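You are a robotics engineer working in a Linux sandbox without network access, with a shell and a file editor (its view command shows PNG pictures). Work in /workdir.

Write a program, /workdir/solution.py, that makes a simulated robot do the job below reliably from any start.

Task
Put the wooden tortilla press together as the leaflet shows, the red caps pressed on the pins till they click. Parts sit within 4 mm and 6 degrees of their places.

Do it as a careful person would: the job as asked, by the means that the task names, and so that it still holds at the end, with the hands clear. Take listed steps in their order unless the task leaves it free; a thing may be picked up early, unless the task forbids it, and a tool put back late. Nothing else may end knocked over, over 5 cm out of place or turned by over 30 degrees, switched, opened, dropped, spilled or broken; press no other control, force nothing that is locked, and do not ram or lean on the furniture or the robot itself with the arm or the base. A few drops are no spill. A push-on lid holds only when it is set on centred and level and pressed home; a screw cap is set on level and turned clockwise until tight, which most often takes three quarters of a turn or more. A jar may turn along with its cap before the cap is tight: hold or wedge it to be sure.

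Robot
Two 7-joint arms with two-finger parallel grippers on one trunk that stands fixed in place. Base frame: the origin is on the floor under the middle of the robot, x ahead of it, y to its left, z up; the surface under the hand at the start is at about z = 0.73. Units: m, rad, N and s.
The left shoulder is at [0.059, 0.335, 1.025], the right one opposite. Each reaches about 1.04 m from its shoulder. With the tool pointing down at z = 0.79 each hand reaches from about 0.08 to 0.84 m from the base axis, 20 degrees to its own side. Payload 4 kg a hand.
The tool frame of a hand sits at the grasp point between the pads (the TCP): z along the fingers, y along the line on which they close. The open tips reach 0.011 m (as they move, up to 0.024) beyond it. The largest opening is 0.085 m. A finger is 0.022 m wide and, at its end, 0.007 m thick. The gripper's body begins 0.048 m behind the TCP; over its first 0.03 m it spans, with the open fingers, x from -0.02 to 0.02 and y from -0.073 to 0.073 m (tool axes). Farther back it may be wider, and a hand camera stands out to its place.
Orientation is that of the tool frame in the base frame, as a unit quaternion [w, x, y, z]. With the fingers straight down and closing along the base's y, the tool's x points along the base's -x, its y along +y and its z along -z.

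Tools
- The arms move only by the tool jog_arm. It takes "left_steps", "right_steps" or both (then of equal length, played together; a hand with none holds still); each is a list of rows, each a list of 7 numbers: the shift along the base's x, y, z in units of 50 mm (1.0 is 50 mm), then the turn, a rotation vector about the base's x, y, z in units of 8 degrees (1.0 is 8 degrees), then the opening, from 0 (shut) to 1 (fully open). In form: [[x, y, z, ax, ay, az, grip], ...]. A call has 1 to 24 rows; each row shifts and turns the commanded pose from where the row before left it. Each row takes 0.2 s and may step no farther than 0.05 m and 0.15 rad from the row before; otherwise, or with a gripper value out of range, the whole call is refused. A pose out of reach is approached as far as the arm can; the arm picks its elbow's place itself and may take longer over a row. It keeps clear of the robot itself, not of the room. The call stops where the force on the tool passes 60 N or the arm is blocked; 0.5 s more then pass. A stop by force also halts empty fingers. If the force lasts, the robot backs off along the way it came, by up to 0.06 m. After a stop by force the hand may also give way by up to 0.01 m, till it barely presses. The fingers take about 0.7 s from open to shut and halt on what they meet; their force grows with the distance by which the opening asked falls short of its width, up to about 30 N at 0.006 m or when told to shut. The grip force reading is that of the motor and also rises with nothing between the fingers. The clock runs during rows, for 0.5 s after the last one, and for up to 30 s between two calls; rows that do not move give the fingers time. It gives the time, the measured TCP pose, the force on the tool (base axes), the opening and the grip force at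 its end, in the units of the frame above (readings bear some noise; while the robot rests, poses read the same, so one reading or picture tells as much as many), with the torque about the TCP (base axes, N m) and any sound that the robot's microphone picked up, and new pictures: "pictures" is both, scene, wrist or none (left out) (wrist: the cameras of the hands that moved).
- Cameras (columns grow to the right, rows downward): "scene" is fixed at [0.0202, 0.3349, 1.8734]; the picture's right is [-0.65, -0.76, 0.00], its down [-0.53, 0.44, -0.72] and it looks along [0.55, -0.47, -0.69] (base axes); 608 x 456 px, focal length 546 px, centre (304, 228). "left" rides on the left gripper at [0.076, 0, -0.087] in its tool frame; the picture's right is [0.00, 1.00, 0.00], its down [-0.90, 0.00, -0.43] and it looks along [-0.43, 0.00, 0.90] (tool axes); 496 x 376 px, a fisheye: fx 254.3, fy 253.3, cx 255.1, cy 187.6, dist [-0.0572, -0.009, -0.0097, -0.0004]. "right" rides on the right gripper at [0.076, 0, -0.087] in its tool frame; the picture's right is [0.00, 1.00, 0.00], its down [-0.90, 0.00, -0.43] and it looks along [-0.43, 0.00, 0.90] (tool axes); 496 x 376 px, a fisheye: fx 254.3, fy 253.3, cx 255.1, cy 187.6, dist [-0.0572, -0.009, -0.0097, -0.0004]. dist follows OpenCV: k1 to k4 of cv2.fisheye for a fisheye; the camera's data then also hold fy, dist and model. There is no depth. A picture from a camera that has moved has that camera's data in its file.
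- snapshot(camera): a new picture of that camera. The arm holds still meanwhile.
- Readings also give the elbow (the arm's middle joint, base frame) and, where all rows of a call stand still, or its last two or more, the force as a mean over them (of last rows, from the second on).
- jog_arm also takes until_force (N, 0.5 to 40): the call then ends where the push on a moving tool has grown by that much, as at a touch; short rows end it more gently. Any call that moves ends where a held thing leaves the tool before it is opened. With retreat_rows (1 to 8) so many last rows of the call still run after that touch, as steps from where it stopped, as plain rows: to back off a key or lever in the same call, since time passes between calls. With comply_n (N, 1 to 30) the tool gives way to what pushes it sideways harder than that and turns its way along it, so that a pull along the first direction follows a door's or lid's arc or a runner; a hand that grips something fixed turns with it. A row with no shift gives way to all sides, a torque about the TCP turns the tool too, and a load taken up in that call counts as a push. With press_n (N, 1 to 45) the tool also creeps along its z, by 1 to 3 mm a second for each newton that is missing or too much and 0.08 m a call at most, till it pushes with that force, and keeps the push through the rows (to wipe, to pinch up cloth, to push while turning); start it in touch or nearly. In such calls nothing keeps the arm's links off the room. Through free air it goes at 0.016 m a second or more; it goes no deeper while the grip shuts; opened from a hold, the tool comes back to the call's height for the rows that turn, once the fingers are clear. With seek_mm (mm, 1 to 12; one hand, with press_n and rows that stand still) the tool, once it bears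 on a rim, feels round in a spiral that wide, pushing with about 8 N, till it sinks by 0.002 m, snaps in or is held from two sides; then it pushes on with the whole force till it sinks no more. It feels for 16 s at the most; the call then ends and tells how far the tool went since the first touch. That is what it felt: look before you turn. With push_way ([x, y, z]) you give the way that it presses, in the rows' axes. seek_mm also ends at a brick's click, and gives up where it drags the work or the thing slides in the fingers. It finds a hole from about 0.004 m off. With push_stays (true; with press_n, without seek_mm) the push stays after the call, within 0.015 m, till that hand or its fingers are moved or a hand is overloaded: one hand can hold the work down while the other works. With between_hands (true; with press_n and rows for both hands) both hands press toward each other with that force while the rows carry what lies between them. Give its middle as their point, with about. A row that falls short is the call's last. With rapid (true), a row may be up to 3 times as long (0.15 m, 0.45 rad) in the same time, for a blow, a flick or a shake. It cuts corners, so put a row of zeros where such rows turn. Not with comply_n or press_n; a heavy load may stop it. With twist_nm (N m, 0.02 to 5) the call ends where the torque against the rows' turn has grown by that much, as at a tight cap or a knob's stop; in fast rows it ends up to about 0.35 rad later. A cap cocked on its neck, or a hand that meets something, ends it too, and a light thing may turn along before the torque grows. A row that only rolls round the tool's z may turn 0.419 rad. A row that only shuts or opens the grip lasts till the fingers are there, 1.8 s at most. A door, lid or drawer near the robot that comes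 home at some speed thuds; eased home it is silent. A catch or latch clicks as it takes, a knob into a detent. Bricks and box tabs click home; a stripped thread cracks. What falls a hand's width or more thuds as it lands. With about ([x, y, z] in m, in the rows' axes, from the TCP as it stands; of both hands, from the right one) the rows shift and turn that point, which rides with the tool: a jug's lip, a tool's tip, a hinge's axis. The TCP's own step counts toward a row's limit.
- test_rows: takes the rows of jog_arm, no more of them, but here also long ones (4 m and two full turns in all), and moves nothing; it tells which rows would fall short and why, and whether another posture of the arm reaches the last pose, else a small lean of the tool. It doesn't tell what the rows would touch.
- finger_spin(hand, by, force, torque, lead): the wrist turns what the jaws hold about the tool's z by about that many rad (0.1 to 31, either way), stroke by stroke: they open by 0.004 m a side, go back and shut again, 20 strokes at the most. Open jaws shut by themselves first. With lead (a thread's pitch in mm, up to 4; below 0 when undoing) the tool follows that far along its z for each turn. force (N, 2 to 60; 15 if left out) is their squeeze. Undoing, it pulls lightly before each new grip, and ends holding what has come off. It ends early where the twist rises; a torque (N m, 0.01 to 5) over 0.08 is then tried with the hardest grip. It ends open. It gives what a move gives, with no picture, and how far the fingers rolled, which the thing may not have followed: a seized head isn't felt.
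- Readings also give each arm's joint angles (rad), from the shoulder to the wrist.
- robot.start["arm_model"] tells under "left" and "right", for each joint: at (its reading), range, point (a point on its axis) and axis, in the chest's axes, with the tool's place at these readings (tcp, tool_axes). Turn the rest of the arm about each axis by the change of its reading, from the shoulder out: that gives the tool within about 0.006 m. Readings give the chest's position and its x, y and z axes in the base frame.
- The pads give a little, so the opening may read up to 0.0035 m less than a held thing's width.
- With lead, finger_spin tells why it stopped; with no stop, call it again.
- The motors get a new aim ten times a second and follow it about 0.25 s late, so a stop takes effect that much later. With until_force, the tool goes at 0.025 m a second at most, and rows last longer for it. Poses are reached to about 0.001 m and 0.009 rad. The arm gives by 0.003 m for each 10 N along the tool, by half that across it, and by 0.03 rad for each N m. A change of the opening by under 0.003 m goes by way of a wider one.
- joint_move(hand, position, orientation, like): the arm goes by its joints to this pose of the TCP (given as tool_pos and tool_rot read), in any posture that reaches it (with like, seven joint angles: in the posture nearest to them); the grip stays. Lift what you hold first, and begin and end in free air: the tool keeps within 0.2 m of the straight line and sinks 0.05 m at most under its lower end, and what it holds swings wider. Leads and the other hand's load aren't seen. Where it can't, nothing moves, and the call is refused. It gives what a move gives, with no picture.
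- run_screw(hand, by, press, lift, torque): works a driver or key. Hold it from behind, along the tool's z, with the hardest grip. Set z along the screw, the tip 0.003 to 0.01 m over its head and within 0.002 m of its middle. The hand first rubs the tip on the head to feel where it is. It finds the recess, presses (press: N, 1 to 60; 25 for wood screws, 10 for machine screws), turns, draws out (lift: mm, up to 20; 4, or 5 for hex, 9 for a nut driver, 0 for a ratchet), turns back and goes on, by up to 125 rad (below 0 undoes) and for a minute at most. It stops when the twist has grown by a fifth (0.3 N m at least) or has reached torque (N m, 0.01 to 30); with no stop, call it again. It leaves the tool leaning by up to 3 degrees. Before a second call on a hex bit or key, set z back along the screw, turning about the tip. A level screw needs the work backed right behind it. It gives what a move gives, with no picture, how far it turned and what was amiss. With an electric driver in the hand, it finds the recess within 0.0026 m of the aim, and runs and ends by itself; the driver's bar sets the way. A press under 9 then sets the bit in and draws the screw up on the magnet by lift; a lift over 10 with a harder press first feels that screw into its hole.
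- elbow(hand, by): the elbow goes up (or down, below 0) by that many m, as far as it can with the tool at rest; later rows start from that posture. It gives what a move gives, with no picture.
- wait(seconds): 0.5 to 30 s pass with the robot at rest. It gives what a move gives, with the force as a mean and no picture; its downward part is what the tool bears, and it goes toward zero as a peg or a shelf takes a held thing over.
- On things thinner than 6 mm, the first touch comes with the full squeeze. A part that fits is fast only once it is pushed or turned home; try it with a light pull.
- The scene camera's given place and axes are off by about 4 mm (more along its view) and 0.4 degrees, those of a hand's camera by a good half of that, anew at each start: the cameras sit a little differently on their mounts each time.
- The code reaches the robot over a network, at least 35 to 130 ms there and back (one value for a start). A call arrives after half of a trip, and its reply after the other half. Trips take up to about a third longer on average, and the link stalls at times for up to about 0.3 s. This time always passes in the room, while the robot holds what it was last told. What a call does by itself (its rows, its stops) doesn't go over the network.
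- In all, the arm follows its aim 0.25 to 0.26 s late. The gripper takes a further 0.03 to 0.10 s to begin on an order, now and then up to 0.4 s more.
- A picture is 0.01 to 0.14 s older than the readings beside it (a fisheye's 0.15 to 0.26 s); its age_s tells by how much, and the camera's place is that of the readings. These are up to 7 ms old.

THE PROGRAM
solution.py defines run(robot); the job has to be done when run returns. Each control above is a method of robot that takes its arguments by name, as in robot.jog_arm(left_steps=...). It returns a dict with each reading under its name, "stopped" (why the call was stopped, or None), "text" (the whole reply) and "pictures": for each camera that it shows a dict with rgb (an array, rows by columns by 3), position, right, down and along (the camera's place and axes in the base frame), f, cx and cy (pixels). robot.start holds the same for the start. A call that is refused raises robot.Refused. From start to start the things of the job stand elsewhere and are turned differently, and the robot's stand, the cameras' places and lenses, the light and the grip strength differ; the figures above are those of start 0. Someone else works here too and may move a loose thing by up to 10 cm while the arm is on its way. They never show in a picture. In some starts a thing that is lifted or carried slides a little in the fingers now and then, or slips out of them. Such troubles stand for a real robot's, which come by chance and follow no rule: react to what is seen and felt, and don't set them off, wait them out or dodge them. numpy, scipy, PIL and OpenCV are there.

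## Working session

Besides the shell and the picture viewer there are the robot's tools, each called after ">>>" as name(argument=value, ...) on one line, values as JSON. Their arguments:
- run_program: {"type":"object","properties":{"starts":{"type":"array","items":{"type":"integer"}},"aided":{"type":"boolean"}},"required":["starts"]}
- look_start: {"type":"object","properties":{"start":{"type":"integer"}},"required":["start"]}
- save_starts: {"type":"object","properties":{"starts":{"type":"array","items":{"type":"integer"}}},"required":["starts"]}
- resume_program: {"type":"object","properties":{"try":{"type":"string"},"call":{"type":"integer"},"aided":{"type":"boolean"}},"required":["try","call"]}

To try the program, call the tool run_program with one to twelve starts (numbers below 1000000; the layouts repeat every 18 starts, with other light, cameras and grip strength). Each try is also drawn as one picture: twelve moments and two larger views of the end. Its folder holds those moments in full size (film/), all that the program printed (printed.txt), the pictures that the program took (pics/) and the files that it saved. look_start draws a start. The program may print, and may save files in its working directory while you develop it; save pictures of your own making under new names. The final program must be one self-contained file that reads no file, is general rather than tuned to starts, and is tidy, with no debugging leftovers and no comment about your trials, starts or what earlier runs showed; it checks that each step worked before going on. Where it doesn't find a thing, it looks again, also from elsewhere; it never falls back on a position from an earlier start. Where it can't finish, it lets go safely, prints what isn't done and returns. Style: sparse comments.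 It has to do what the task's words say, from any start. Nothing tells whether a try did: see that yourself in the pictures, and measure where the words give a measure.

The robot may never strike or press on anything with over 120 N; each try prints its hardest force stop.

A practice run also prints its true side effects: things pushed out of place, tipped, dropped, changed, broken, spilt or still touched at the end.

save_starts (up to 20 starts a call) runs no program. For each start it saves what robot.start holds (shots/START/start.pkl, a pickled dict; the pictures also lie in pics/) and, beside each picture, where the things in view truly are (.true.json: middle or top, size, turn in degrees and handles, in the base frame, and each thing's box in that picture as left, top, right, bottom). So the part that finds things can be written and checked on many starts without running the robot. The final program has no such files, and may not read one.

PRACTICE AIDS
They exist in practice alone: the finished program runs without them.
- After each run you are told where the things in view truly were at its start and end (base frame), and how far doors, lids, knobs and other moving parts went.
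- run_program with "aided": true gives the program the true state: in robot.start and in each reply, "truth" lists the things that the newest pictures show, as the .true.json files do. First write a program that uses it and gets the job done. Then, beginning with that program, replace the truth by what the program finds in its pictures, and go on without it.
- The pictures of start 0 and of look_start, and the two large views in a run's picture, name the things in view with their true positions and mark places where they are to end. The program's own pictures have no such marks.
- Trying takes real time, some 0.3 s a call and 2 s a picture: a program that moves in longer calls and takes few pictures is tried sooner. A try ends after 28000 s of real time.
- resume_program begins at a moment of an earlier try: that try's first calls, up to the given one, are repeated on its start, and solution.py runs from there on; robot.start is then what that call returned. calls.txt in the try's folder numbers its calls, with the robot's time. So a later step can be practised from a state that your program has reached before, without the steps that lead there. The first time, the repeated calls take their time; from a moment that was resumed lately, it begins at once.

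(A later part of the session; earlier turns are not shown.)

```bash
cd /workdir; grep -v -E ' (fit|misfit|press) ' runs/012_start2/log.txt | cut -c1-200
```

```text
0 0s search base n1004 e0.70 w0.59 c0.93 each[0.64, 0.78] (614.1,131.0,790.0) yaw 0.6 pitch -0.3 roll -0.2 ERR(4.1,3.0,-7.0) 0.6 tilt 0 5
21 50s search base n1897 e0.58 w0.55 c0.88 each[0.68, 0.85, 0.25] (610.1,128.7,796.2) yaw 0.1 pitch -0.2 roll 0.6 ERR(0.1,0.7,-0.8) 0.1 tilt 0 5
21 50s mounts {'left': [-0.49, -0.69, -0.85, -0.32, -0.3, 0.1], 'right': [-2.18, -0.61, -3.02, -0.27, 0.42, -0.02]}
47 131s search base n1895 e0.65 w0.60 c0.88 each[0.53, 0.73, 0.66] (610.8,129.6,796.5) yaw 0.2 pitch -0.1 roll -0.3 ERR(0.8,1.6,-0.5) 0.2 tilt 0 3
47 131s mounts {'left': [-0.87, -0.07, -1.01, -0.24, -0.2, -0.05], 'right': [-1.41, -0.69, -3.36, -0.21, 0.36, -0.14]}
47 131s search lid n1402 e0.83 w0.81 c0.96 each[0.86, 0.86, 0.75, 0.84, 0.82] (658.2,474.8,764.4) yaw 76.2 pitch 0.3 roll -0.3 ERR(0.2,0.8,-0.6) 0.2 tilt 0 4
47 131s search lever n1037 e0.77 w0.75 c0.79 each[0.77, 0.6, 0.78, 0.81, 0.85] (558.6,0.3,761.1) yaw 2.5 pitch 0.3 roll 0.3 ERR(0.6,0.3,-0.9) 0.5 tilt 0 6
47 131s search saddle n1139 e0.87 w0.86 c0.96 each[0.86, 0.8, 0.79, 0.9, 0.97] (639.1,270.8,751.1) yaw 105.9 pitch 0.0 roll -1.0 ERR(0.1,-0.2,-0.9) -0.1 tilt 0 5
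47 131s search cap 1 n512 e0.85 w0.83 c0.85 each[0.89, 0.77, 0.8, 0.88, 0.86] (566.9,-130.0,760.8) yaw 88.9 pitch 1.9 roll -6.3 ERR(0.9,2.0,-1.2) 6
47 131s search cap 2 n409 e0.88 w0.84 c0.86 each[0.87, 0.0, 0.84, 0.93, 0.85] (506.6,-130.9,760.3) yaw 88.4 pitch 1.7 roll -0.6 ERR(0.6,1.1,-1.7) 6
47 131s floor 741.3 [808.8, -480.0, 679.2]
47 131s STEP lid 130.8
52 167s located lid (658.2,474.4,764.2) yaw 76.3 pitch 0.3 roll -0.0 ERR(0.2,0.4,-0.8) 0.3 tilt 0
52 167s plan lid left 0.0 [9.0, 0.0, 45.5, -0.0, 0.0, 0.0] [0.0, 0.0, 0.0] [0.0, 0.0, 0.0]
65 193s gripped left 28 [0.6, 0.4, 1.0]
70 205s inhand lid n515 e0.71 w0.72 c0.87 each[0.72, 0.71] (636.7,129.0,837.1) yaw 0.6 pitch 0.0 roll -0.2 ERR(0.7,-0.0,0.1) 0.6 tilt 0 [-0.6, 0.0, 4.9, -0.2, -0.1, -0.2]
73 207s inhand lid n523 e0.68 w0.68 c0.87 each[0.72, 0.65] (638.5,127.7,829.3) yaw 0.2 pitch 0.0 roll -0.2 ERR(0.5,-0.3,0.3) 0.2 tilt 0 [-0.0, 0.1, -0.0, 0.0, -0.2, 0.0]
78 218s ! jog_arm stopped in row 12 (left hand): the force on the tool changed by as much as was asked; the  []
78 218s eased [-0.4, 0.9, -1.8] [-0.13, -0.09, -0.01]
80 218s inhand lid n546 e0.72 w0.74 c0.85 each[0.72, 0.73] (637.2,128.7,793.0) yaw 0.2 pitch 0.4 roll -0.1 ERR(0.2,-0.3,0.0) 0.2 tilt 0 [-0.4, 0.0, 0.0, -0.0, 0.3, 0.2]
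84 222s DONE lid (637.7,128.3,793.0) yaw 0.1 pitch 0.1 roll -0.2 ERR(0.7,-0.7,-0.0) 0.1 tilt 0
84 222s STEP pin 1 221.9
89 235s search pin 1 n365 e0.71 w0.70 c0.66 each[0.71, 0.71] (696.6,-135.0,762.4) yaw -89.7 pitch 1.0 roll -5.8 ERR(-0.4,-2.0,0.4) 10
95 254s located pin 1 (696.6,-134.9,761.3) yaw -89.5 pitch -0.0 roll -0.0 ERR(-0.4,-1.9,-0.7)
95 254s plan pin 1 left 0.6 [-6.4, 0.0, 17.5, -0.0, -10.0, -0.0] [15.0, 0.0, 0.0] [0.0, 0.0, 0.0]
111 290s gripped left 22 [0.5, 0.0, 0.5]
118 307s inhand pin 1 n234 e0.71 w0.55 c0.97 each[0.69, 0.73] (726.4,226.9,785.7) yaw -89.7 pitch -1.0 roll 0.3 ERR(0.4,-0.1,0.7) [-1.2, 0.1, 0.4, -0.0, -0.9, 0.0]
121 309s inhand pin 1 n232 e0.66 w0.64 c0.95 each[0.72, 0.54] (724.9,214.8,787.9) yaw -89.6 pitch 0.9 roll 0.2 ERR(-0.1,0.8,-0.1) [-1.0, 0.1, 1.0, 0.0, 0.9, -0.1]
125 316s ! jog_arm stopped in row 8 (left hand): the force on the tool changed by as much as was asked; the c []
125 316s eased [0.0, 1.1, -0.7] [0.04, 0.03, -0.01]
127 316s inhand pin 1 n231 e0.60 w0.60 c0.97 each[0.7, 0.44] (726.7,209.4,788.1) yaw -89.4 pitch 1.1 roll 0.4 ERR(-0.3,0.4,0.1) [-0.1, 0.1, -0.3, 0.0, 1.2, -0.1]
131 320s inhand pin 1 n231 e0.66 w0.58 c0.97 each[0.67, 0.67] (724.5,213.4,786.9) yaw -89.7 pitch -0.8 roll 0.2 ERR(-0.5,-0.6,0.9) [1.1, -0.0, -1.1, -0.0, -0.9, 0.1]
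135 326s ! jog_arm stopped in row 9 (left hand): the force on the tool changed by as much as was asked; the c []
135 326s eased [0.2, 0.6, -0.2] [0.03, 0.02, 0.02]
137 326s inhand pin 1 n230 e0.67 w0.57 c0.97 each[0.68, 0.66] (725.6,208.9,785.9) yaw -89.7 pitch -0.6 roll 0.5 ERR(-0.4,-0.1,0.9) [-0.0, 0.0, 0.1, -0.0, -0.6, 0.0]
141 330s inhand pin 1 n231 e0.71 w0.45 c0.97 each[0.62, 0.88] (725.2,212.7,786.9) yaw -89.8 pitch -3.1 roll 0.4 ERR(0.2,-1.3,0.9) [2.7, 0.0, -0.9, -0.0, -3.1, 0.1]
144 332s inhand pin 1 n236 e0.61 w0.54 c0.97 each[0.68, 0.49] (726.7,215.9,787.3) yaw -89.2 pitch 4.0 roll 0.2 ERR(-0.3,0.9,1.3) [-3.0, 0.1, 1.6, 0.0, 3.7, -0.0]
147 334s inhand pin 1 n231 e0.67 w0.59 c0.97 each[0.66, 0.68] (725.9,215.2,784.9) yaw -89.5 pitch -4.8 roll 0.3 ERR(-0.1,0.2,0.9) [0.5, 0.1, -0.1, 0.0, -4.8, -0.1]
151 341s ! jog_arm stopped in row 7 (left hand): the force on the tool changed by as much as was asked; the c []
151 341s eased [-1.0, 0.1, 0.0] [-0.05, 0.01, -0.02]
153 341s inhand pin 1 n234 e0.60 w0.56 c0.97 each[0.68, 0.47] (725.7,207.4,789.2) yaw -89.7 pitch 2.3 roll 0.2 ERR(-0.3,-0.6,1.2) [-0.4, 0.0, 0.1, -0.0, 1.7, 0.1]
155 348s ! jog_arm stopped in row 10 (left hand): the force on the tool changed by as much as was asked; the  []
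155 348s eased [-0.1, 0.9, 1.0] [-0.06, 0.02, -0.05]
157 348s inhand pin 1 n108 e0.58 w0.57 c0.89 each[0.64, 0.31] (725.8,162.0,787.2) yaw -89.4 pitch 2.6 roll 0.4 ERR(-0.2,1.0,-0.8) [-2.1, 0.1, 1.0, -0.0, 2.2, 0.1]
158 350s ! jog_arm stopped in row 4 (left hand): the force on the tool changed by as much as was asked; the c []
158 350s eased [0.4, 0.4, -1.8] [0.01, -0.04, -0.01]
160 350s inhand pin 1 n104 e0.59 w0.59 c0.89 each[0.65, 0.29] (725.4,161.2,787.5) yaw -89.4 pitch 2.7 roll 0.2 ERR(-0.6,0.2,-0.5) [-0.4, 0.0, -0.1, -0.0, 1.2, 0.1]
164 354s inhand pin 1 n231 e0.69 w0.58 c0.97 each[0.72, 0.64] (725.1,213.1,787.9) yaw -90.2 pitch 0.5 roll 0.5 ERR(0.1,0.1,0.9) [1.1, 0.0, -1.3, -0.0, 0.3, 0.1]
168 361s ! jog_arm stopped in row 8 (left hand): the force on the tool changed by as much as was asked; the c []
168 361s eased [0.7, 0.2, -1.4] [0.01, -0.02, 0.02]
170 361s inhand pin 1 n230 e0.71 w0.56 c0.97 each[0.71, 0.71] (724.7,209.0,787.4) yaw -89.7 pitch -1.3 roll 0.4 ERR(-0.3,0.0,0.4) [0.4, -0.0, -0.2, -0.0, -1.2, 0.1]
174 364s inhand pin 1 n231 e0.73 w0.52 c0.97 each[0.67, 0.84] (725.7,213.7,786.7) yaw -89.4 pitch -1.9 roll 0.3 ERR(-0.3,-0.3,0.7) [1.2, -0.0, -0.6, -0.0, -2.2, 0.1]
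177 367s inhand pin 1 n234 e0.68 w0.56 c0.97 each[0.69, 0.68] (724.3,214.7,786.4) yaw -89.3 pitch 3.2 roll -0.0 ERR(0.3,-0.3,1.4) [-1.2, 0.0, 0.4, 0.0, 3.2, -0.1]
180 369s inhand pin 1 n232 e0.70 w0.49 c0.97 each[0.62, 0.85] (723.9,213.9,787.5) yaw -89.7 pitch -2.9 roll 0.5 ERR(-0.1,-0.1,1.5) [1.3, -0.0, -0.9, -0.0, -3.1, 0.1]
184 376s ! jog_arm stopped in row 9 (left hand): the force on the tool changed by as much as was asked; the c []
184 376s eased [0.7, 0.3, -0.6] [0.02, 0.01, -0.01]
186 376s inhand pin 1 n232 e0.68 w0.43 c0.97 each[0.61, 0.81] (726.5,209.0,785.1) yaw -89.7 pitch -0.1 roll 0.2 ERR(0.5,-0.0,1.1) [-0.2, 0.1, 0.3, 0.0, -0.0, -0.1]
186 376s inhand pin 1 n231 e0.69 w0.42 c0.97 each[0.59, 0.87] (726.5,208.8,785.2) yaw -89.7 pitch -0.8 roll 0.2 ERR(0.5,-0.2,1.2) [0.2, 0.0, -0.1, 0.0, -0.7, -0.1]
186 376s TROUBLE pin 1 the pin cannot be made out in the fingers
192 392s located base (611.0,128.4,796.3) yaw 0.3 pitch 0.1 roll -0.1 ERR(1.0,0.4,-0.7) 0.3 tilt 0
198 404s inhand pin 1 n234 e0.67 w0.45 c0.97 each[0.57, 0.87] (725.8,225.2,786.3) yaw -89.7 pitch -0.8 roll 5.2 ERR(-0.2,0.2,0.3) [0.1, 0.0, 0.1, 0.0, -1.1, -0.1]
198 404s inhand pin 1 n234 e0.68 w0.44 c0.97 each[0.57, 0.87] (725.8,225.2,786.4) yaw -89.7 pitch -1.0 roll 5.2 ERR(-0.2,0.2,0.4) [0.2, 0.0, -0.1, 0.0, -1.3, -0.1]
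198 404s TROUBLE pin 1 the pin cannot be made out in the fingers
203 416s located base (610.5,128.1,796.5) yaw 0.3 pitch 0.1 roll 0.0 ERR(0.5,0.1,-0.5) 0.3 tilt 0
209 439s ! jog_arm stopped in row 13 (left hand): the force on the tool changed by as much as was asked; the  []
215 449s located pin 1 (674.3,297.9,749.7) yaw 120.8 pitch -4.9 roll 0.0 ERR(0.3,-0.1,-0.3)
215 449s plan pin 1 left 0.3 [-4.0, 0.0, 16.0, -0.0, 0.0, 0.0] [0.0, 0.0, 0.0] [5.0, 0.0, 0.0]
226 479s gripped left 22 [-1.4, -0.4, -0.1]
234 501s inhand pin 1 n286 e0.69 w0.56 c0.57 each[0.64, 0.76] (724.5,227.0,785.4) yaw -89.8 pitch 0.6 roll 5.2 ERR(-0.5,1.0,-1.6) [-1.1, 0.2, 1.3, -0.0, 0.4, 0.0]
237 503s inhand pin 1 n275 e0.70 w0.58 c0.62 each[0.7, 0.72] (725.7,215.2,788.4) yaw -89.8 pitch 0.4 roll 5.1 ERR(-0.3,1.2,-1.6) [-0.2, 0.0, -0.1, -0.0, 0.4, -0.1]
243 517s eased [0.8, 0.9, -3.6] [0.05, -0.02, 0.01]
245 517s inhand pin 1 n105 e0.66 w0.60 c0.50 each[0.61, 0.74] (725.4,142.3,787.5) yaw -89.4 pitch 0.0 roll 5.2 ERR(0.4,0.3,-0.5) [1.5, 0.0, -0.8, -0.0, -0.1, -0.1]
249 522s DONE pin 1 (725.7,143.0,786.3) yaw -89.0 pitch 3.0 roll -0.0 ERR(0.7,1.0,-0.7)
249 522s STEP cap 1 521.6
255 539s located cap 1 (565.9,-131.8,761.3) yaw -90.0 pitch -0.0 roll -0.0 ERR(-0.1,0.2,-0.7)
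255 539s plan cap 1 right 0.7 [19.7, 0.0, 21.1, -0.0, 10.0, 0.0] [0.0, 0.0, 0.0] [20.0, 0.0, 0.0]
274 578s gripped right 31 [4.0, 0.5, 1.1]
278 584s gripped right 22 [0.9, -0.1, 1.3]
283 591s inhand cap 1 n73 e0.73 w0.69 c0.98 each[0.82, 0.15] (726.8,55.0,786.2) yaw -90.1 pitch 2.3 roll 20.3 ERR(0.8,2.0,-1.8) [-2.3, 0.0, 0.8, -0.0, 2.0, -0.1]
286 593s inhand cap 1 n70 e0.74 w0.69 c0.98 each[0.81, 0.0] (726.8,65.2,785.9) yaw -89.9 pitch 0.1 roll 20.4 ERR(0.8,3.2,-2.1) [-0.7, 0.1, 0.8, -0.0, 0.3, -0.0]
299 608s ! jog_arm  ['heard: snap']
302 613s DONE cap 1 (726.0,84.9,786.9) yaw -89.7 pitch -0.0 roll 0.1 ERR(1.0,0.9,-0.1)
302 613s STEP saddle 613.2
308 628s located saddle (638.9,270.5,752.2) yaw 106.2 pitch -0.7 roll 0.2 ERR(-0.1,0.5,0.2) 0.2 tilt 0
308 628s plan saddle left 0.0 [0.0, 0.0, 17.0, -0.0, 0.0, 0.0] [0.0, 0.0, 0.0] [0.0, 0.0, 0.0]
326 676s gripped left 28 [-0.4, 0.3, 0.1]
332 690s inhand saddle n286 e0.67 w0.62 c0.92 each[0.71, 0.61] (624.9,128.0,836.0) yaw 0.2 pitch 0.3 roll -0.1 ERR(-0.1,0.0,-0.0) 0.2 tilt 0 [-0.4, 0.1, 3.3, 0.1, 0.3, -0.1]
335 693s inhand saddle n297 e0.62 w0.58 c0.92 each[0.66, 0.58] (627.3,127.8,827.3) yaw -0.4 pitch -0.2 roll -0.1 ERR(0.3,-0.2,-0.7) -0.4 tilt 0 [-0.0, 0.0, 0.2, -0.0, -0.7, 0.1]
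339 700s ! jog_arm stopped in row 5 (left hand): the force on the tool changed by as much as was asked; the c []
339 700s eased [0.0, 0.5, -2.9] [0.02, 0.01, 0.02]
341 700s inhand saddle n297 e0.63 w0.59 c0.95 each[0.69, 0.57] (627.8,128.2,826.0) yaw 0.2 pitch 0.8 roll -0.1 ERR(-0.2,0.2,0.0) 0.2 tilt 1 [0.1, 0.0, -0.5, -0.0, 0.4, -0.1]
345 703s inhand saddle n296 e0.63 w0.59 c0.92 each[0.68, 0.59] (624.5,127.9,828.1) yaw -0.2 pitch -0.5 roll 0.1 ERR(-0.5,-0.1,0.1) -0.2 tilt 0 [0.2, 0.0, -0.1, -0.0, -0.5, 0.0]
350 712s ! jog_arm stopped in row 3 (left hand): the force on the tool changed by as much as was asked; the c []
350 712s eased [0.6, -0.1, -1.8] [0.03, 0.02, 0.01]
352 712s inhand saddle n302 e0.67 w0.58 c0.88 each[0.64, 0.7] (625.4,128.7,814.2) yaw -0.2 pitch 0.5 roll 0.3 ERR(-0.6,-0.3,0.2) -0.2 tilt 0 [-0.1, 0.0, -0.0, -0.0, 0.1, 0.1]
356 716s DONE saddle (625.7,128.4,814.0) yaw -0.6 pitch 0.2 roll 0.3 ERR(-0.3,-0.6,-0.0) -0.6 tilt 0
356 716s STEP lever 716.4
364 737s located lever (558.1,0.7,761.2) yaw 2.6 pitch 0.2 roll 0.2 ERR(0.1,0.7,-0.8) 0.6 tilt 0
364 737s plan lever right 0.3 [109.6, -0.0, 16.5, -15.7, -0.0, 179.3] [0.0, 0.0, 0.0] [0.0, 0.0, 0.0]
381 773s gripped right 28 [0.0, -0.4, 0.6]
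387 783s inhand lever n228 e0.75 w0.76 c0.60 each[0.72, 0.77] (610.4,127.7,880.8) yaw 0.2 pitch -0.9 roll 0.2 ERR(0.4,0.7,0.8) 0.2 tilt 1 [2.2, 0.1, 2.4, -0.0, 0.0, -0.1]
390 785s inhand lever n229 e0.76 w0.77 c0.64 each[0.75, 0.78] (611.8,127.7,872.3) yaw 0.2 pitch -1.0 roll 0.1 ERR(-0.2,-0.3,0.3) 0.2 tilt 1 [0.4, -0.0, 0.2, -0.0, 0.1, 0.0]
393 793s ! jog_arm stopped in row 12 (right hand): the force on the tool changed by as much as was asked; the []
393 793s eased [0.2, -1.5, -1.0] [-0.05, -0.06, 0.03]
395 793s inhand lever n201 e0.65 w0.66 c0.68 each[0.64, 0.67] (613.3,127.5,836.5) yaw -0.3 pitch -0.4 roll -0.1 ERR(0.3,0.5,0.5) -0.3 tilt 0 [-0.5, 0.1, -0.1, -0.1, 0.2, -0.0]
399 799s ! jog_arm stopped in row 2 (right hand): the force on the tool changed by as much as was asked; the  []
399 799s eased [-0.1, 0.4, -0.6] [-0.01, -0.03, 0.0]
401 799s inhand lever n203 e0.61 w0.59 c0.73 each[0.56, 0.67] (610.3,128.8,836.8) yaw 0.0 pitch -0.4 roll 0.0 ERR(-1.7,-0.2,0.8) 0.0 tilt 0 [1.8, 0.1, -0.6, -0.1, -0.3, 0.2]
405 805s ! jog_arm stopped in row 2 (right hand): the force on the tool changed by as much as was asked; the  []
405 805s eased [-0.1, 0.6, 0.7] [-0.03, -0.08, 0.03]
407 805s inhand lever n200 e0.65 w0.63 c0.69 each[0.61, 0.7] (614.0,128.0,836.6) yaw 0.1 pitch -0.6 roll 0.2 ERR(-0.0,0.0,0.6) 0.1 tilt 0 [-1.2, -0.1, 0.8, -0.1, 0.0, -0.1]
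410 809s eased [-1.6, -1.2, 6.0] [0.01, -0.23, -0.06]
412 809s inhand lever n205 e0.64 w0.61 c0.71 each[0.55, 0.74] (610.1,128.2,836.5) yaw 0.3 pitch -0.4 roll -0.0 ERR(-1.9,0.2,0.5) 0.3 tilt 0 [1.2, 0.1, -0.8, -0.2, -0.1, 0.0]
433 864s located lever (612.6,128.4,836.0) yaw 0.4 pitch 0.0 roll 1.7 ERR(-0.4,0.4,-0.0) 0.4 tilt 0
433 864s plan lever right 0.3 [109.6, -0.0, 16.5, -15.7, -0.0, 179.3] [0.0, 0.0, 0.0] [0.0, 0.0, 0.0]
440 888s TROUBLE lever the lever is not where it was
449 919s located base (609.7,128.3,797.1) yaw 0.2 pitch 0.1 roll -0.1 ERR(-0.3,0.3,0.1) 0.2 tilt 0
455 934s DONE lever (613.0,128.6,836.6) yaw 0.5 pitch 0.1 roll 2.3 ERR(-0.0,0.6,0.6) 0.5 tilt 0
455 934s STEP pin 2 934.4
460 944s search pin 2 n357 e0.70 w0.69 c0.81 each[0.66, 0.75] (636.6,-134.6,760.1) yaw -89.7 pitch -0.8 roll -4.4 ERR(-0.4,-0.6,-1.9) 12
466 962s located pin 2 (637.1,-134.8,761.3) yaw -89.4 pitch -0.0 roll -0.0 ERR(0.1,-0.8,-0.7)
466 962s plan pin 2 right 0.1 [-1.6, 0.0, 12.5, -0.0, 10.0, 0.0] [0.0, 0.0, 0.0] [0.0, 0.0, 0.0]
477 991s gripped right 22 [-0.4, 0.1, -0.8]
483 1006s inhand pin 2 n296 e0.73 w0.56 c0.65 each[0.72, 0.74] (495.3,222.6,836.5) yaw -90.3 pitch 0.2 roll 0.2 ERR(0.3,-1.4,-0.5) [1.0, 0.0, -0.5, 0.0, 0.1, 0.0]
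486 1008s inhand pin 2 n287 e0.73 w0.53 c0.64 each[0.7, 0.77] (496.9,212.6,836.1) yaw -89.8 pitch -0.3 roll -0.1 ERR(0.9,-2.4,0.1) [0.0, 0.1, 0.1, -0.0, -0.3, -0.1]
489 1019s eased [-0.2, -0.7, 0.1] [0.04, 0.0, 0.0]
491 1019s inhand pin 2 n130 e0.77 w0.79 c0.25 each[0.71, 0.83] (495.0,143.3,837.9) yaw -89.6 pitch 1.9 roll 0.2 ERR(-0.0,-1.7,0.9) [-0.2, 0.1, -0.5, -0.0, 1.4, -0.1]
495 1022s DONE pin 2 (495.3,143.6,837.0) yaw -89.9 pitch 3.5 roll -0.0 ERR(0.3,-2.4,1.0)
495 1022s STEP cap 2 1022.5
502 1042s located cap 2 (505.8,-132.7,761.3) yaw -88.6 pitch 0.0 roll -0.0 ERR(-0.2,-0.7,-0.7)
502 1042s plan cap 2 right 0.6 [19.7, 0.0, 21.1, -0.0, 10.0, 0.0] [0.0, 0.0, 0.0] [0.0, 0.0, 0.0]
513 1063s gripped right 30 [1.0, 0.4, -0.5]
518 1070s gripped right 29 [1.9, 0.0, -0.1]
521 1074s gripped right 22 [-0.3, -0.5, -1.1]
525 1078s inhand cap 2 n69 e0.78 w0.69 c0.98 each[0.82, 0.53] (494.6,52.7,834.9) yaw -89.6 pitch 2.3 roll -0.1 ERR(0.6,1.7,-1.1) [-1.8, 0.1, 0.6, -0.0, 2.0, -0.1]
528 1080s inhand cap 2 n67 e0.77 w0.74 c0.98 each[0.84, 0.02] (495.9,65.3,834.9) yaw -89.9 pitch 0.5 roll 0.4 ERR(-0.1,2.3,-1.1) [-0.3, 0.2, 0.3, -0.1, 0.1, -0.1]
541 1094s ! jog_arm  ['heard: snap']
544 1099s DONE cap 2 (495.5,84.7,836.0) yaw -89.9 pitch 0.1 roll 0.1 ERR(-0.5,-0.3,-0.0)
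546 1105s end real 1936s cpu 137s
```

View /workdir/runs/012_start2/film.png

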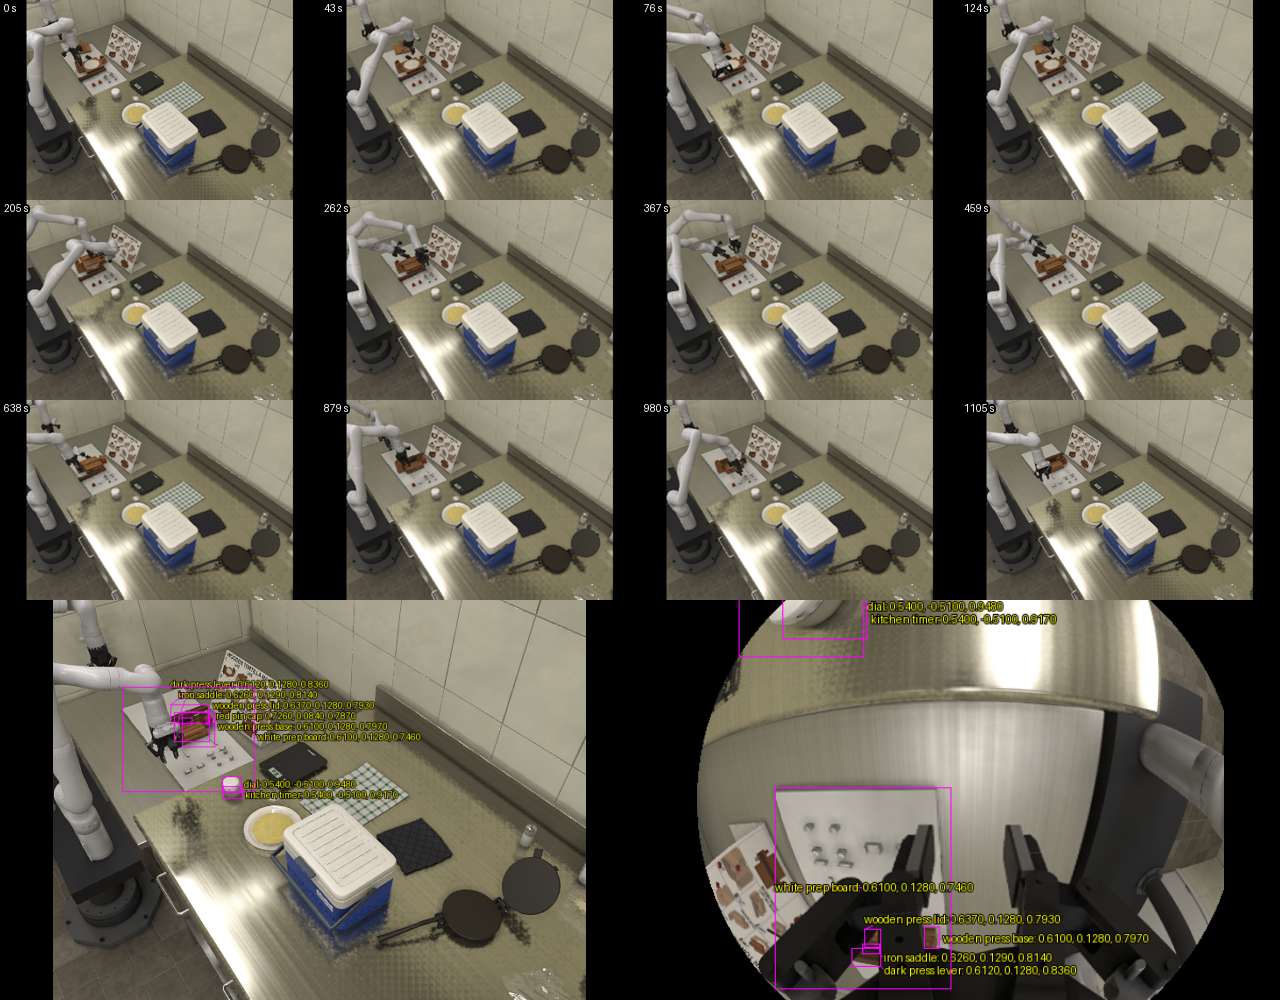

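```bash
cd /workdir; grep -v -E ' (fit|misfit|press) ' runs/012_start13/log.txt | sed -E 's/stopped in row ([0-9]+) .*/row \1/; s/ each\[[^]]*\]//; s/ tilt 0//' | cut -c1-170; stat -c '%w %y %n' runs/010*/calls.txt runs/010*/solution.py | cut -c12-19,47-56,72-
```

```text
0 0s search base n1024 e0.81 w0.77 c0.90 (603.0,45.3,793.7) yaw 0.7 pitch -0.3 roll -0.4 ERR(-2.0,-3.7,-3.3) -0.3 4
22 53s search base n1836 e0.54 w0.47 c0.90 (605.4,50.8,794.2) yaw 1.0 pitch -0.4 roll -0.8 ERR(0.4,1.8,-2.8) -0.0 5
22 53s mounts {'left': [1.09, 1.69, -4.16, -0.09, 0.41, -0.03], 'right': [1.07, -0.17, -6.07, -0.23, 0.11, -0.03]}
22 53s search lid n1578 e0.86 w0.86 c0.97 (594.0,392.4,764.0) yaw 65.2 pitch 0.1 roll -0.1 ERR(0.0,0.4,-1.0) 0.2 4
22 53s search lever n1086 e0.80 w0.73 c0.77 (608.7,-96.2,760.6) yaw 0.7 pitch -0.0 roll 2.2 ERR(0.7,-0.2,-1.4) -0.3 6
22 53s search saddle n827 e0.80 w0.74 c0.92 (471.0,188.3,750.6) yaw 49.5 pitch 0.1 roll -0.3 ERR(0.0,0.3,-1.4) -0.5 5
22 53s search cap 1 n512 e0.89 w0.88 c0.85 (562.6,-209.3,761.0) yaw 90.7 pitch 2.8 roll -1.7 ERR(0.6,2.7,-1.0) 6
22 53s search cap 2 n408 e0.90 w0.87 c0.87 (502.7,-210.4,761.3) yaw 89.0 pitch 3.2 roll -1.4 ERR(0.7,1.6,-0.7) 6
22 53s floor 741.0 [797.7, -480.0, 592.7]
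22 53s STEP lid 52.7
27 87s located lid (594.6,392.6,764.3) yaw 65.2 pitch 0.0 roll -0.0 ERR(0.6,0.6,-0.7) 0.2
27 87s plan lid left 0.0 [9.0, 0.0, 45.5, -0.0, 0.0, 0.0] [0.0, 0.0, 0.0] [0.0, 0.0, 0.0]
40 113s gripped left 28 [0.3, -0.1, -0.4]
45 123s inhand lid n526 e0.70 w0.66 c0.91 (631.4,48.7,840.7) yaw 0.9 pitch -0.5 roll -0.6 ERR(0.4,-0.3,-0.3) -0.1 tilt 1 [0.1, -0.0, -0.2, -0.4, -0.4, -0.0]
48 126s inhand lid n526 e0.71 w0.69 c0.90 (632.2,49.4,830.9) yaw 0.3 pitch -0.2 roll -0.3 ERR(1.2,0.4,-1.1) 0.3 [-0.0, 0.0, -0.1, -0.0, -0.2, 0.1]
53 136s eased [0.1, -0.5, -0.6] [-0.18, 0.25, -0.03]
55 136s inhand lid n494 e0.71 w0.65 c0.92 (633.3,49.9,792.6) yaw 0.7 pitch -0.1 roll -0.1 ERR(1.3,-0.1,-0.4) -0.3 [0.3, -0.1, 0.2, -0.0, -0.2, -0.0]
59 142s eased [0.0, -0.2, -2.8] [-0.1, 0.13, 0.03]
61 142s inhand lid n491 e0.71 w0.68 c0.93 (632.4,48.1,792.2) yaw 0.8 pitch -0.3 roll -0.2 ERR(1.4,0.1,-0.8) -0.2 [0.1, -0.1, -0.1, 0.0, -0.2, 0.0]
65 148s eased [1.2, 0.2, -1.1] [-0.07, 0.21, -0.01]
67 148s inhand lid n492 e0.71 w0.64 c0.93 (632.7,49.7,792.5) yaw 0.5 pitch -0.1 roll -0.2 ERR(0.7,-0.3,-0.5) 0.5 [-0.0, 0.1, 0.1, 0.0, -0.1, -0.0]
71 152s DONE lid (632.4,49.7,792.3) yaw 0.4 pitch -0.1 roll -0.3 ERR(0.4,-0.3,-0.7) 0.4
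71 152s STEP pin 1 152.4
75 160s search pin 1 n356 e0.70 w0.69 c0.78 (693.2,-213.3,761.4) yaw -89.2 pitch -0.6 roll 24.3 ERR(0.2,-1.3,-0.6) 13
81 180s located pin 1 (693.3,-213.0,761.0) yaw -89.3 pitch -0.0 roll -0.0 ERR(0.3,-1.0,-1.0)
81 180s plan pin 1 right 0.3 [-1.6, 0.0, 12.5, -0.0, 10.0, 0.0] [0.0, 0.0, 0.0] [20.0, 0.0, 0.0]
88 204s TROUBLE pin 1 the pin is not where it was
92 211s located base (605.2,49.2,795.8) yaw 0.8 pitch -0.1 roll -0.0 ERR(0.2,0.2,-1.2) -0.2
97 223s located pin 1 (693.3,-213.1,761.0) yaw -89.3 pitch -0.0 roll -0.0 ERR(0.3,-1.1,-1.0)
97 223s plan pin 1 right 0.3 [-1.6, 0.0, 12.5, -0.0, 10.0, 0.0] [0.0, 0.0, 0.0] [20.0, 0.0, 0.0]
111 254s gripped right 22 [-0.5, -0.1, 0.1]
117 269s inhand pin 1 n297 e0.63 w0.48 c0.69 (719.6,146.6,786.3) yaw -89.7 pitch 0.2 roll 20.1 ERR(-0.4,-1.4,0.3) [0.1, 0.1, -1.3, 0.1, 0.5, 0.3]
120 271s inhand pin 1 n297 e0.60 w0.49 c0.66 (719.9,136.3,787.6) yaw -89.4 pitch 2.2 roll 20.2 ERR(-0.1,-1.7,1.6) [-0.0, 0.1, 0.2, 0.0, 2.1, 0.0]
123 274s inhand pin 1 n295 e0.61 w0.54 c0.60 (718.3,135.8,785.2) yaw -89.2 pitch 0.2 roll 19.9 ERR(-0.7,-2.2,1.2) [-0.4, -0.0, 0.0, 0.0, 0.6, 0.0]
127 281s ! jog_arm row 10
127 281s eased [0.2, 1.3, 0.2] [0.0, 0.04, 0.03]
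129 281s inhand pin 1 n276 e0.64 w0.56 c0.63 (718.8,128.0,785.3) yaw -88.0 pitch -2.2 roll 19.9 ERR(-0.2,-2.0,0.3) [1.0, -0.0, 0.1, -0.0, -2.3, -0.1]
130 283s ! jog_arm row 4
130 283s eased [-0.3, 1.1, -0.3] [-0.01, 0.0, -0.01]
132 283s inhand pin 1 n262 e0.65 w0.57 c0.65 (719.3,127.8,784.8) yaw -87.7 pitch -2.7 roll 20.0 ERR(0.3,-2.2,-0.2) [-0.0, -0.0, 0.1, 0.0, -0.2, 0.0]
136 287s inhand pin 1 n298 e0.62 w0.52 c0.66 (719.2,136.4,785.4) yaw -88.3 pitch -0.7 roll 20.0 ERR(0.2,-0.6,0.4) [-0.6, -0.0, -0.3, 0.0, -0.8, 0.1]
140 299s ! jog_arm row 23
140 299s eased [-1.9, 1.3, 1.1] [-0.02, 0.02, -0.02]
142 299s inhand pin 1 n112 e0.76 w0.74 c0.20 (720.1,67.3,787.3) yaw -89.6 pitch 1.8 roll 19.9 ERR(0.1,-1.7,0.3) [0.6, 0.0, 0.1, -0.0, 1.7, -0.0]
146 303s DONE pin 1 (719.8,67.8,787.7) yaw -90.1 pitch 3.6 roll -0.0 ERR(-0.2,-1.2,0.7)
146 303s STEP cap 1 302.8
152 315s located cap 1 (562.0,-211.4,761.0) yaw -88.4 pitch 0.0 roll -0.0 ERR(0.0,0.6,-1.0)
152 315s plan cap 1 right 0.5 [19.7, 0.0, 21.1, -0.0, 10.0, 0.0] [0.0, 0.0, 0.0] [10.0, 0.0, 0.0]
168 345s gripped right 30 [2.6, 1.3, 3.4]
173 352s gripped right 22 [0.0, 0.2, 2.7]
178 358s inhand cap 1 n73 e0.79 w0.73 c0.98 (722.2,-23.0,785.0) yaw -89.5 pitch 1.8 roll 9.9 ERR(1.2,3.0,-3.0) [-2.3, -0.0, 2.1, -0.0, 1.7, -0.0]
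181 360s inhand cap 1 n71 e0.84 w0.86 c0.98 (721.4,-13.0,785.3) yaw -89.5 pitch 0.1 roll 10.1 ERR(0.4,3.0,-2.7) [-0.1, -0.1, 0.0, 0.0, 0.1, 0.0]
196 377s ! jog_arm  ['heard: snap']
199 381s DONE cap 1 (720.7,7.4,786.4) yaw -89.2 pitch 0.0 roll -0.0 ERR(0.7,1.4,-0.6)
199 381s STEP saddle 381.4
204 393s located saddle (471.0,188.7,749.8) yaw 49.6 pitch 1.6 roll -0.4 ERR(0.0,0.7,-2.2) -0.4
204 393s plan saddle right 0.1 [0.0, 0.0, 17.0, -0.0, 0.0, 0.0] [0.0, 0.0, 0.0] [0.0, 0.0, 0.0]
212 420s TROUBLE saddle the left hand has no clear way
219 440s located base (604.7,48.3,796.0) yaw 0.7 pitch 0.1 roll 0.0 ERR(-0.3,-0.7,-1.0) 0.7
223 449s located lid (632.4,48.9,792.4) yaw 0.3 pitch 0.1 roll 0.0 ERR(0.4,-0.1,-0.6) 0.3
229 462s located saddle (470.9,188.3,750.6) yaw 49.7 pitch -0.2 roll -0.8 ERR(-0.1,0.3,-1.4) -0.3
229 462s plan saddle right 0.1 [0.0, 0.0, 17.0, -0.0, 0.0, 0.0] [0.0, 0.0, 0.0] [0.0, 0.0, 0.0]
246 516s gripped right 28 [-1.2, 0.6, -0.2]
254 541s inhand saddle n285 e0.61 w0.57 c0.90 (620.3,50.5,838.9) yaw 0.6 pitch 0.1 roll 0.4 ERR(0.3,0.5,-1.1) -0.4 tilt 1 [0.2, -0.0, -0.6, 0.1, -0.2, -0.1]
257 544s inhand saddle n297 e0.59 w0.51 c0.81 (619.6,49.5,827.6) yaw 0.1 pitch -0.2 roll 0.1 ERR(0.6,0.5,-0.4) 0.1 tilt 1 [-0.1, 0.0, 0.5, 0.2, -0.5, 0.1]
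261 551s ! jog_arm row 2
261 551s eased [-0.6, -0.5, -0.8] [-0.01, 0.02, 0.0]
263 551s inhand saddle n303 e0.61 w0.55 c0.80 (619.5,48.8,813.9) yaw 0.2 pitch 0.6 roll 0.3 ERR(0.5,-0.2,-1.1) 0.2 tilt 1 [0.2, 0.0, -0.5, 0.1, 0.3, 0.1]
267 555s DONE saddle (620.0,49.2,813.0) yaw 0.1 pitch -0.8 roll 0.6 ERR(0.0,0.2,-1.0) 0.1
267 555s STEP lever 555.4
273 574s located lever (608.1,-96.8,762.1) yaw 0.8 pitch -0.1 roll 0.0 ERR(0.1,-0.8,0.1) -0.2
273 574s plan lever left 0.3 [109.6, -0.0, 16.5, -15.7, -0.0, 179.3] [0.0, 0.0, 0.0] [0.0, 0.0, 0.0]
286 604s gripped left 28 [-0.1, -0.4, 1.6]
292 614s inhand lever n219 e0.71 w0.64 c0.45 (607.2,50.1,883.5) yaw 0.3 pitch -0.7 roll -0.0 ERR(0.2,0.1,0.5) 0.3 tilt 1 [0.1, 0.2, -0.0, 0.0, -0.2, 0.3]
295 616s inhand lever n220 e0.70 w0.64 c0.41 (606.7,48.9,870.5) yaw 0.3 pitch -0.7 roll 0.1 ERR(-0.3,-0.1,-0.5) 0.3 tilt 1 [-0.0, 0.1, -0.4, 0.0, 0.0, 0.0]
300 626s ! jog_arm row 12
300 626s eased [-0.4, -0.6, -0.6] [0.03, -0.09, 0.05]
302 626s inhand lever n201 e0.64 w0.62 c0.50 (605.9,50.1,836.3) yaw 0.5 pitch -1.0 roll 0.1 ERR(-0.1,0.1,0.3) -0.5 tilt 1 [0.7, -0.1, 0.6, -0.0, 0.6, 0.0]
303 628s ! jog_arm row 2
303 628s eased [-0.3, -0.5, 0.5] [0.01, -0.04, 0.05]
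305 628s inhand lever n202 e0.63 w0.60 c0.40 (605.8,49.9,836.6) yaw 0.5 pitch -0.8 roll 0.1 ERR(-2.2,-0.1,0.6) -0.5 tilt 1 [1.0, -0.0, -0.5, -0.0, -0.2, 0.0]
309 632s inhand lever n218 e0.70 w0.66 c0.41 (608.2,49.8,871.4) yaw 0.5 pitch -0.9 roll -0.0 ERR(0.2,0.8,-0.6) -0.5 tilt 1 [-1.4, 0.1, 0.4, -0.0, -0.1, -0.1]
314 642s ! jog_arm row 12
314 642s eased [0.5, 0.4, 0.5] [-0.01, -0.08, -0.01]
316 642s inhand lever n201 e0.62 w0.59 c0.43 (605.3,49.8,836.4) yaw 0.5 pitch -0.7 roll 0.2 ERR(-1.7,-0.2,0.4) -0.5 [1.4, -0.0, -0.5, -0.0, 0.1, 0.1]
317 645s ! jog_arm row 2
317 645s eased [0.0, -0.6, 0.1] [0.04, -0.09, 0.0]
319 645s inhand lever n201 e0.60 w0.57 c0.46 (605.2,49.7,836.5) yaw 0.6 pitch -0.4 roll -0.0 ERR(-1.8,-0.3,0.5) -0.4 [0.3, -0.0, -0.3, 0.0, -0.2, 0.1]
323 648s inhand lever n220 e0.69 w0.65 c0.39 (607.7,49.3,870.5) yaw 0.2 pitch -0.7 roll -0.4 ERR(-0.3,0.3,0.5) 0.2 tilt 1 [-1.9, 0.0, 0.6, -0.0, -0.3, -0.0]
327 655s ! jog_arm row 5
327 655s eased [-0.4, -0.6, -0.9] [-0.03, 0.0, 0.01]
329 655s inhand lever n221 e0.72 w0.66 c0.45 (606.2,51.0,867.2) yaw 0.4 pitch -1.1 roll 0.1 ERR(0.2,0.0,0.2) 0.4 tilt 1 [0.1, -0.1, 0.1, 0.1, 0.2, 0.1]
333 658s inhand lever n220 e0.69 w0.66 c0.39 (605.9,49.7,871.6) yaw 0.4 pitch -1.3 roll 0.2 ERR(-0.1,-0.3,-0.4) 0.4 tilt 1 [-0.2, 0.0, -0.0, -0.1, 0.4, -0.1]
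337 667s ! jog_arm row 12
337 667s eased [-0.5, -0.1, 0.3] [0.02, -0.01, 0.05]
339 667s inhand lever n201 e0.60 w0.58 c0.48 (605.0,48.9,836.2) yaw 0.8 pitch -0.1 roll 0.1 ERR(-2.0,-0.1,0.2) -0.2 [2.0, -0.1, -0.6, -0.0, -0.0, 0.1]
343 673s ! jog_arm row 2
343 673s eased [0.5, -1.7, 0.2] [0.04, -0.15, 0.03]
345 673s inhand lever n198 e0.62 w0.60 c0.43 (608.1,50.0,836.3) yaw 0.6 pitch -0.5 roll -0.3 ERR(0.1,0.0,0.3) -0.4 tilt 1 [-2.1, 0.0, 0.6, -0.0, 0.1, -0.0]
349 680s ! jog_arm row 2
349 680s eased [1.7, -2.4, 0.0] [-0.03, 0.02, 0.1]
351 680s inhand lever n201 e0.64 w0.61 c0.49 (604.9,50.1,836.2) yaw 0.6 pitch -0.3 roll -0.0 ERR(-1.1,0.1,0.2) -0.4 [1.2, -0.0, -0.1, -0.0, -0.1, -0.0]
355 686s ! jog_arm row 2
355 686s eased [0.3, -0.3, -0.6] [-0.01, -0.09, -0.01]
357 686s inhand lever n203 e0.61 w0.59 c0.43 (605.1,49.0,836.3) yaw 0.3 pitch -0.6 roll 0.1 ERR(-1.9,0.0,0.3) 0.3 [0.5, 0.0, -0.1, 0.0, 0.0, -0.0]
364 694s DONE lever (608.1,49.8,836.3) yaw 0.6 pitch -0.2 roll -0.3 ERR(0.1,-0.2,0.3) -0.4
364 694s STEP pin 2 694.1
371 714s search pin 2 n364 e0.76 w0.71 c0.89 (632.7,-213.7,761.4) yaw -89.5 pitch -1.2 roll 7.1 ERR(-0.3,-0.7,-0.6) 10
376 728s located pin 2 (633.0,-213.2,761.0) yaw -89.1 pitch -0.0 roll -0.0 ERR(0.0,-0.2,-1.0)
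376 728s plan pin 2 right 0.0 [-4.0, 0.0, 11.0, -0.0, 0.0, 0.0] [0.0, 0.0, 0.0] [0.0, 0.0, 0.0]
377 733s TROUBLE pin 2 the left hand has no clear way
382 745s located base (604.7,49.1,796.5) yaw 0.3 pitch 0.0 roll -0.1 ERR(-0.3,0.1,-0.5) 0.3
389 765s located pin 2 (633.0,-213.9,761.0) yaw -89.4 pitch -0.0 roll -0.0 ERR(0.0,-0.9,-1.0)
389 765s plan pin 2 right 0.0 [-4.0, 0.0, 11.0, -0.0, 0.0, 0.0] [0.0, 0.0, 0.0] [0.0, 0.0, 0.0]
390 769s TROUBLE pin 2 the left hand has no clear way
394 777s located base (604.9,48.1,795.7) yaw 0.4 pitch -0.1 roll 0.2 ERR(-0.1,-0.9,-1.3) 0.4
399 790s located pin 2 (633.0,-212.8,761.0) yaw -89.7 pitch -0.0 roll -0.0 ERR(0.0,0.2,-1.0)
399 790s plan pin 2 right 0.0 [-4.0, 0.0, 11.0, -0.0, 0.0, 0.0] [0.0, 0.0, 0.0] [0.0, 0.0, 0.0]
403 809s TROUBLE pin 2 the left hand has no clear way
408 823s located base (604.8,48.0,795.8) yaw 0.6 pitch -0.0 roll -0.1 ERR(-0.2,-1.0,-1.2) 0.6
413 834s located pin 2 (633.2,-213.5,761.0) yaw -89.2 pitch -0.0 roll -0.0 ERR(0.2,-0.5,-1.0)
413 834s plan pin 2 right 0.0 [-4.0, 0.0, 11.0, -0.0, 0.0, 0.0] [0.0, 0.0, 0.0] [0.0, 0.0, 0.0]
417 852s TROUBLE pin 2 the left hand has no clear way
422 866s located base (604.8,48.0,796.0) yaw 0.6 pitch -0.0 roll 0.0 ERR(-0.2,-1.0,-1.0) 0.6
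427 878s located pin 2 (632.6,-213.3,761.1) yaw -89.3 pitch 0.0 roll -0.0 ERR(-0.4,-0.3,-0.9)
427 878s plan pin 2 right 0.0 [-4.0, 0.0, 11.0, -0.0, 0.0, 0.0] [0.0, 0.0, 0.0] [0.0, 0.0, 0.0]
436 913s TROUBLE pin 2 the left hand has no clear way
443 930s located base (604.4,48.4,796.3) yaw 0.5 pitch 0.1 roll 0.1 ERR(-0.6,-0.6,-0.7) 0.5
450 948s search pin 2 n342 e0.64 w0.54 c0.61 (633.3,-214.3,761.9) yaw -89.7 pitch -1.3 roll 9.6 ERR(0.3,-1.3,-0.1) 13
455 964s located pin 2 (633.5,-213.8,761.1) yaw -89.3 pitch 0.0 roll -0.0 ERR(0.5,-0.8,-0.9)
455 964s plan pin 2 right 0.0 [-4.0, 0.0, 11.0, -0.0, 0.0, 0.0] [0.0, 0.0, 0.0] [0.0, 0.0, 0.0]
455 964s TROUBLE pin 2 the left hand has no clear way
460 980s located base (604.9,48.0,795.7) yaw 0.5 pitch -0.1 roll 0.0 ERR(-0.1,-1.0,-1.3) 0.5
466 993s located pin 2 (632.9,-213.7,761.0) yaw -89.4 pitch -0.0 roll -0.0 ERR(-0.1,-0.7,-1.0)
466 993s plan pin 2 right 0.0 [-4.0, 0.0, 11.0, -0.0, 0.0, 0.0] [0.0, 0.0, 0.0] [0.0, 0.0, 0.0]
470 1013s TROUBLE pin 2 the left hand has no clear way
475 1026s located base (604.7,48.2,795.7) yaw 0.7 pitch -0.1 roll -0.1 ERR(-0.3,-0.8,-1.3) 0.7
479 1035s located pin 2 (632.9,-212.8,761.0) yaw -89.3 pitch -0.0 roll -0.0 ERR(-0.1,0.2,-1.0)
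479 1035s plan pin 2 right 0.0 [-4.0, 0.0, 11.0, -0.0, 0.0, 0.0] [0.0, 0.0, 0.0] [0.0, 0.0, 0.0]
484 1055s TROUBLE pin 2 the left hand has no clear way
490 1069s located base (604.6,48.3,796.1) yaw 0.5 pitch 0.1 roll 0.1 ERR(-0.4,-0.7,-0.9) 0.5
497 1085s located pin 2 (634.0,-213.6,761.0) yaw -88.9 pitch 0.0 roll -0.0 ERR(1.0,-0.6,-1.0)
497 1085s plan pin 2 right 0.0 [-4.0, 0.0, 11.0, -0.0, 0.0, 0.0] [0.0, 0.0, 0.0] [0.0, 0.0, 0.0]
497 1085s TROUBLE pin 2 the left hand has no clear way
503 1104s located base (605.1,47.9,795.5) yaw 0.6 pitch -0.1 roll 0.0 ERR(0.1,-1.1,-1.5) 0.6
508 1115s located pin 2 (632.9,-213.2,761.1) yaw -89.0 pitch 0.0 roll -0.0 ERR(-0.1,-0.2,-0.9)
508 1115s plan pin 2 right 0.0 [-4.0, 0.0, 11.0, -0.0, 0.0, 0.0] [0.0, 0.0, 0.0] [0.0, 0.0, 0.0]
516 1152s TROUBLE pin 2 the left hand has no clear way
516 1152s end real 1880s cpu 158s
00:01:08 00:00:00. runs/010_start12/calls.txt
00:00:43 00:00:00. runs/010_start30/calls.txt
00:00:40 00:00:00. runs/010_start31/calls.txt
00:00:54 00:00:00. runs/010_start48/calls.txt
00:00:33 00:00:00. runs/010_start49/calls.txt
00:00:34 00:00:00. runs/010_start66/calls.txt
23:56:02 23:56:02. runs/010_start12/solution.py
23:55:19 23:55:19. runs/010_start30/solution.py
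23:55:21 23:55:21. runs/010_start31/solution.py
23:56:00 23:56:00. runs/010_start48/solution.py
23:55:23 23:55:23. runs/010_start49/solution.py
23:55:22 23:55:22. runs/010_start66/solution.py
```

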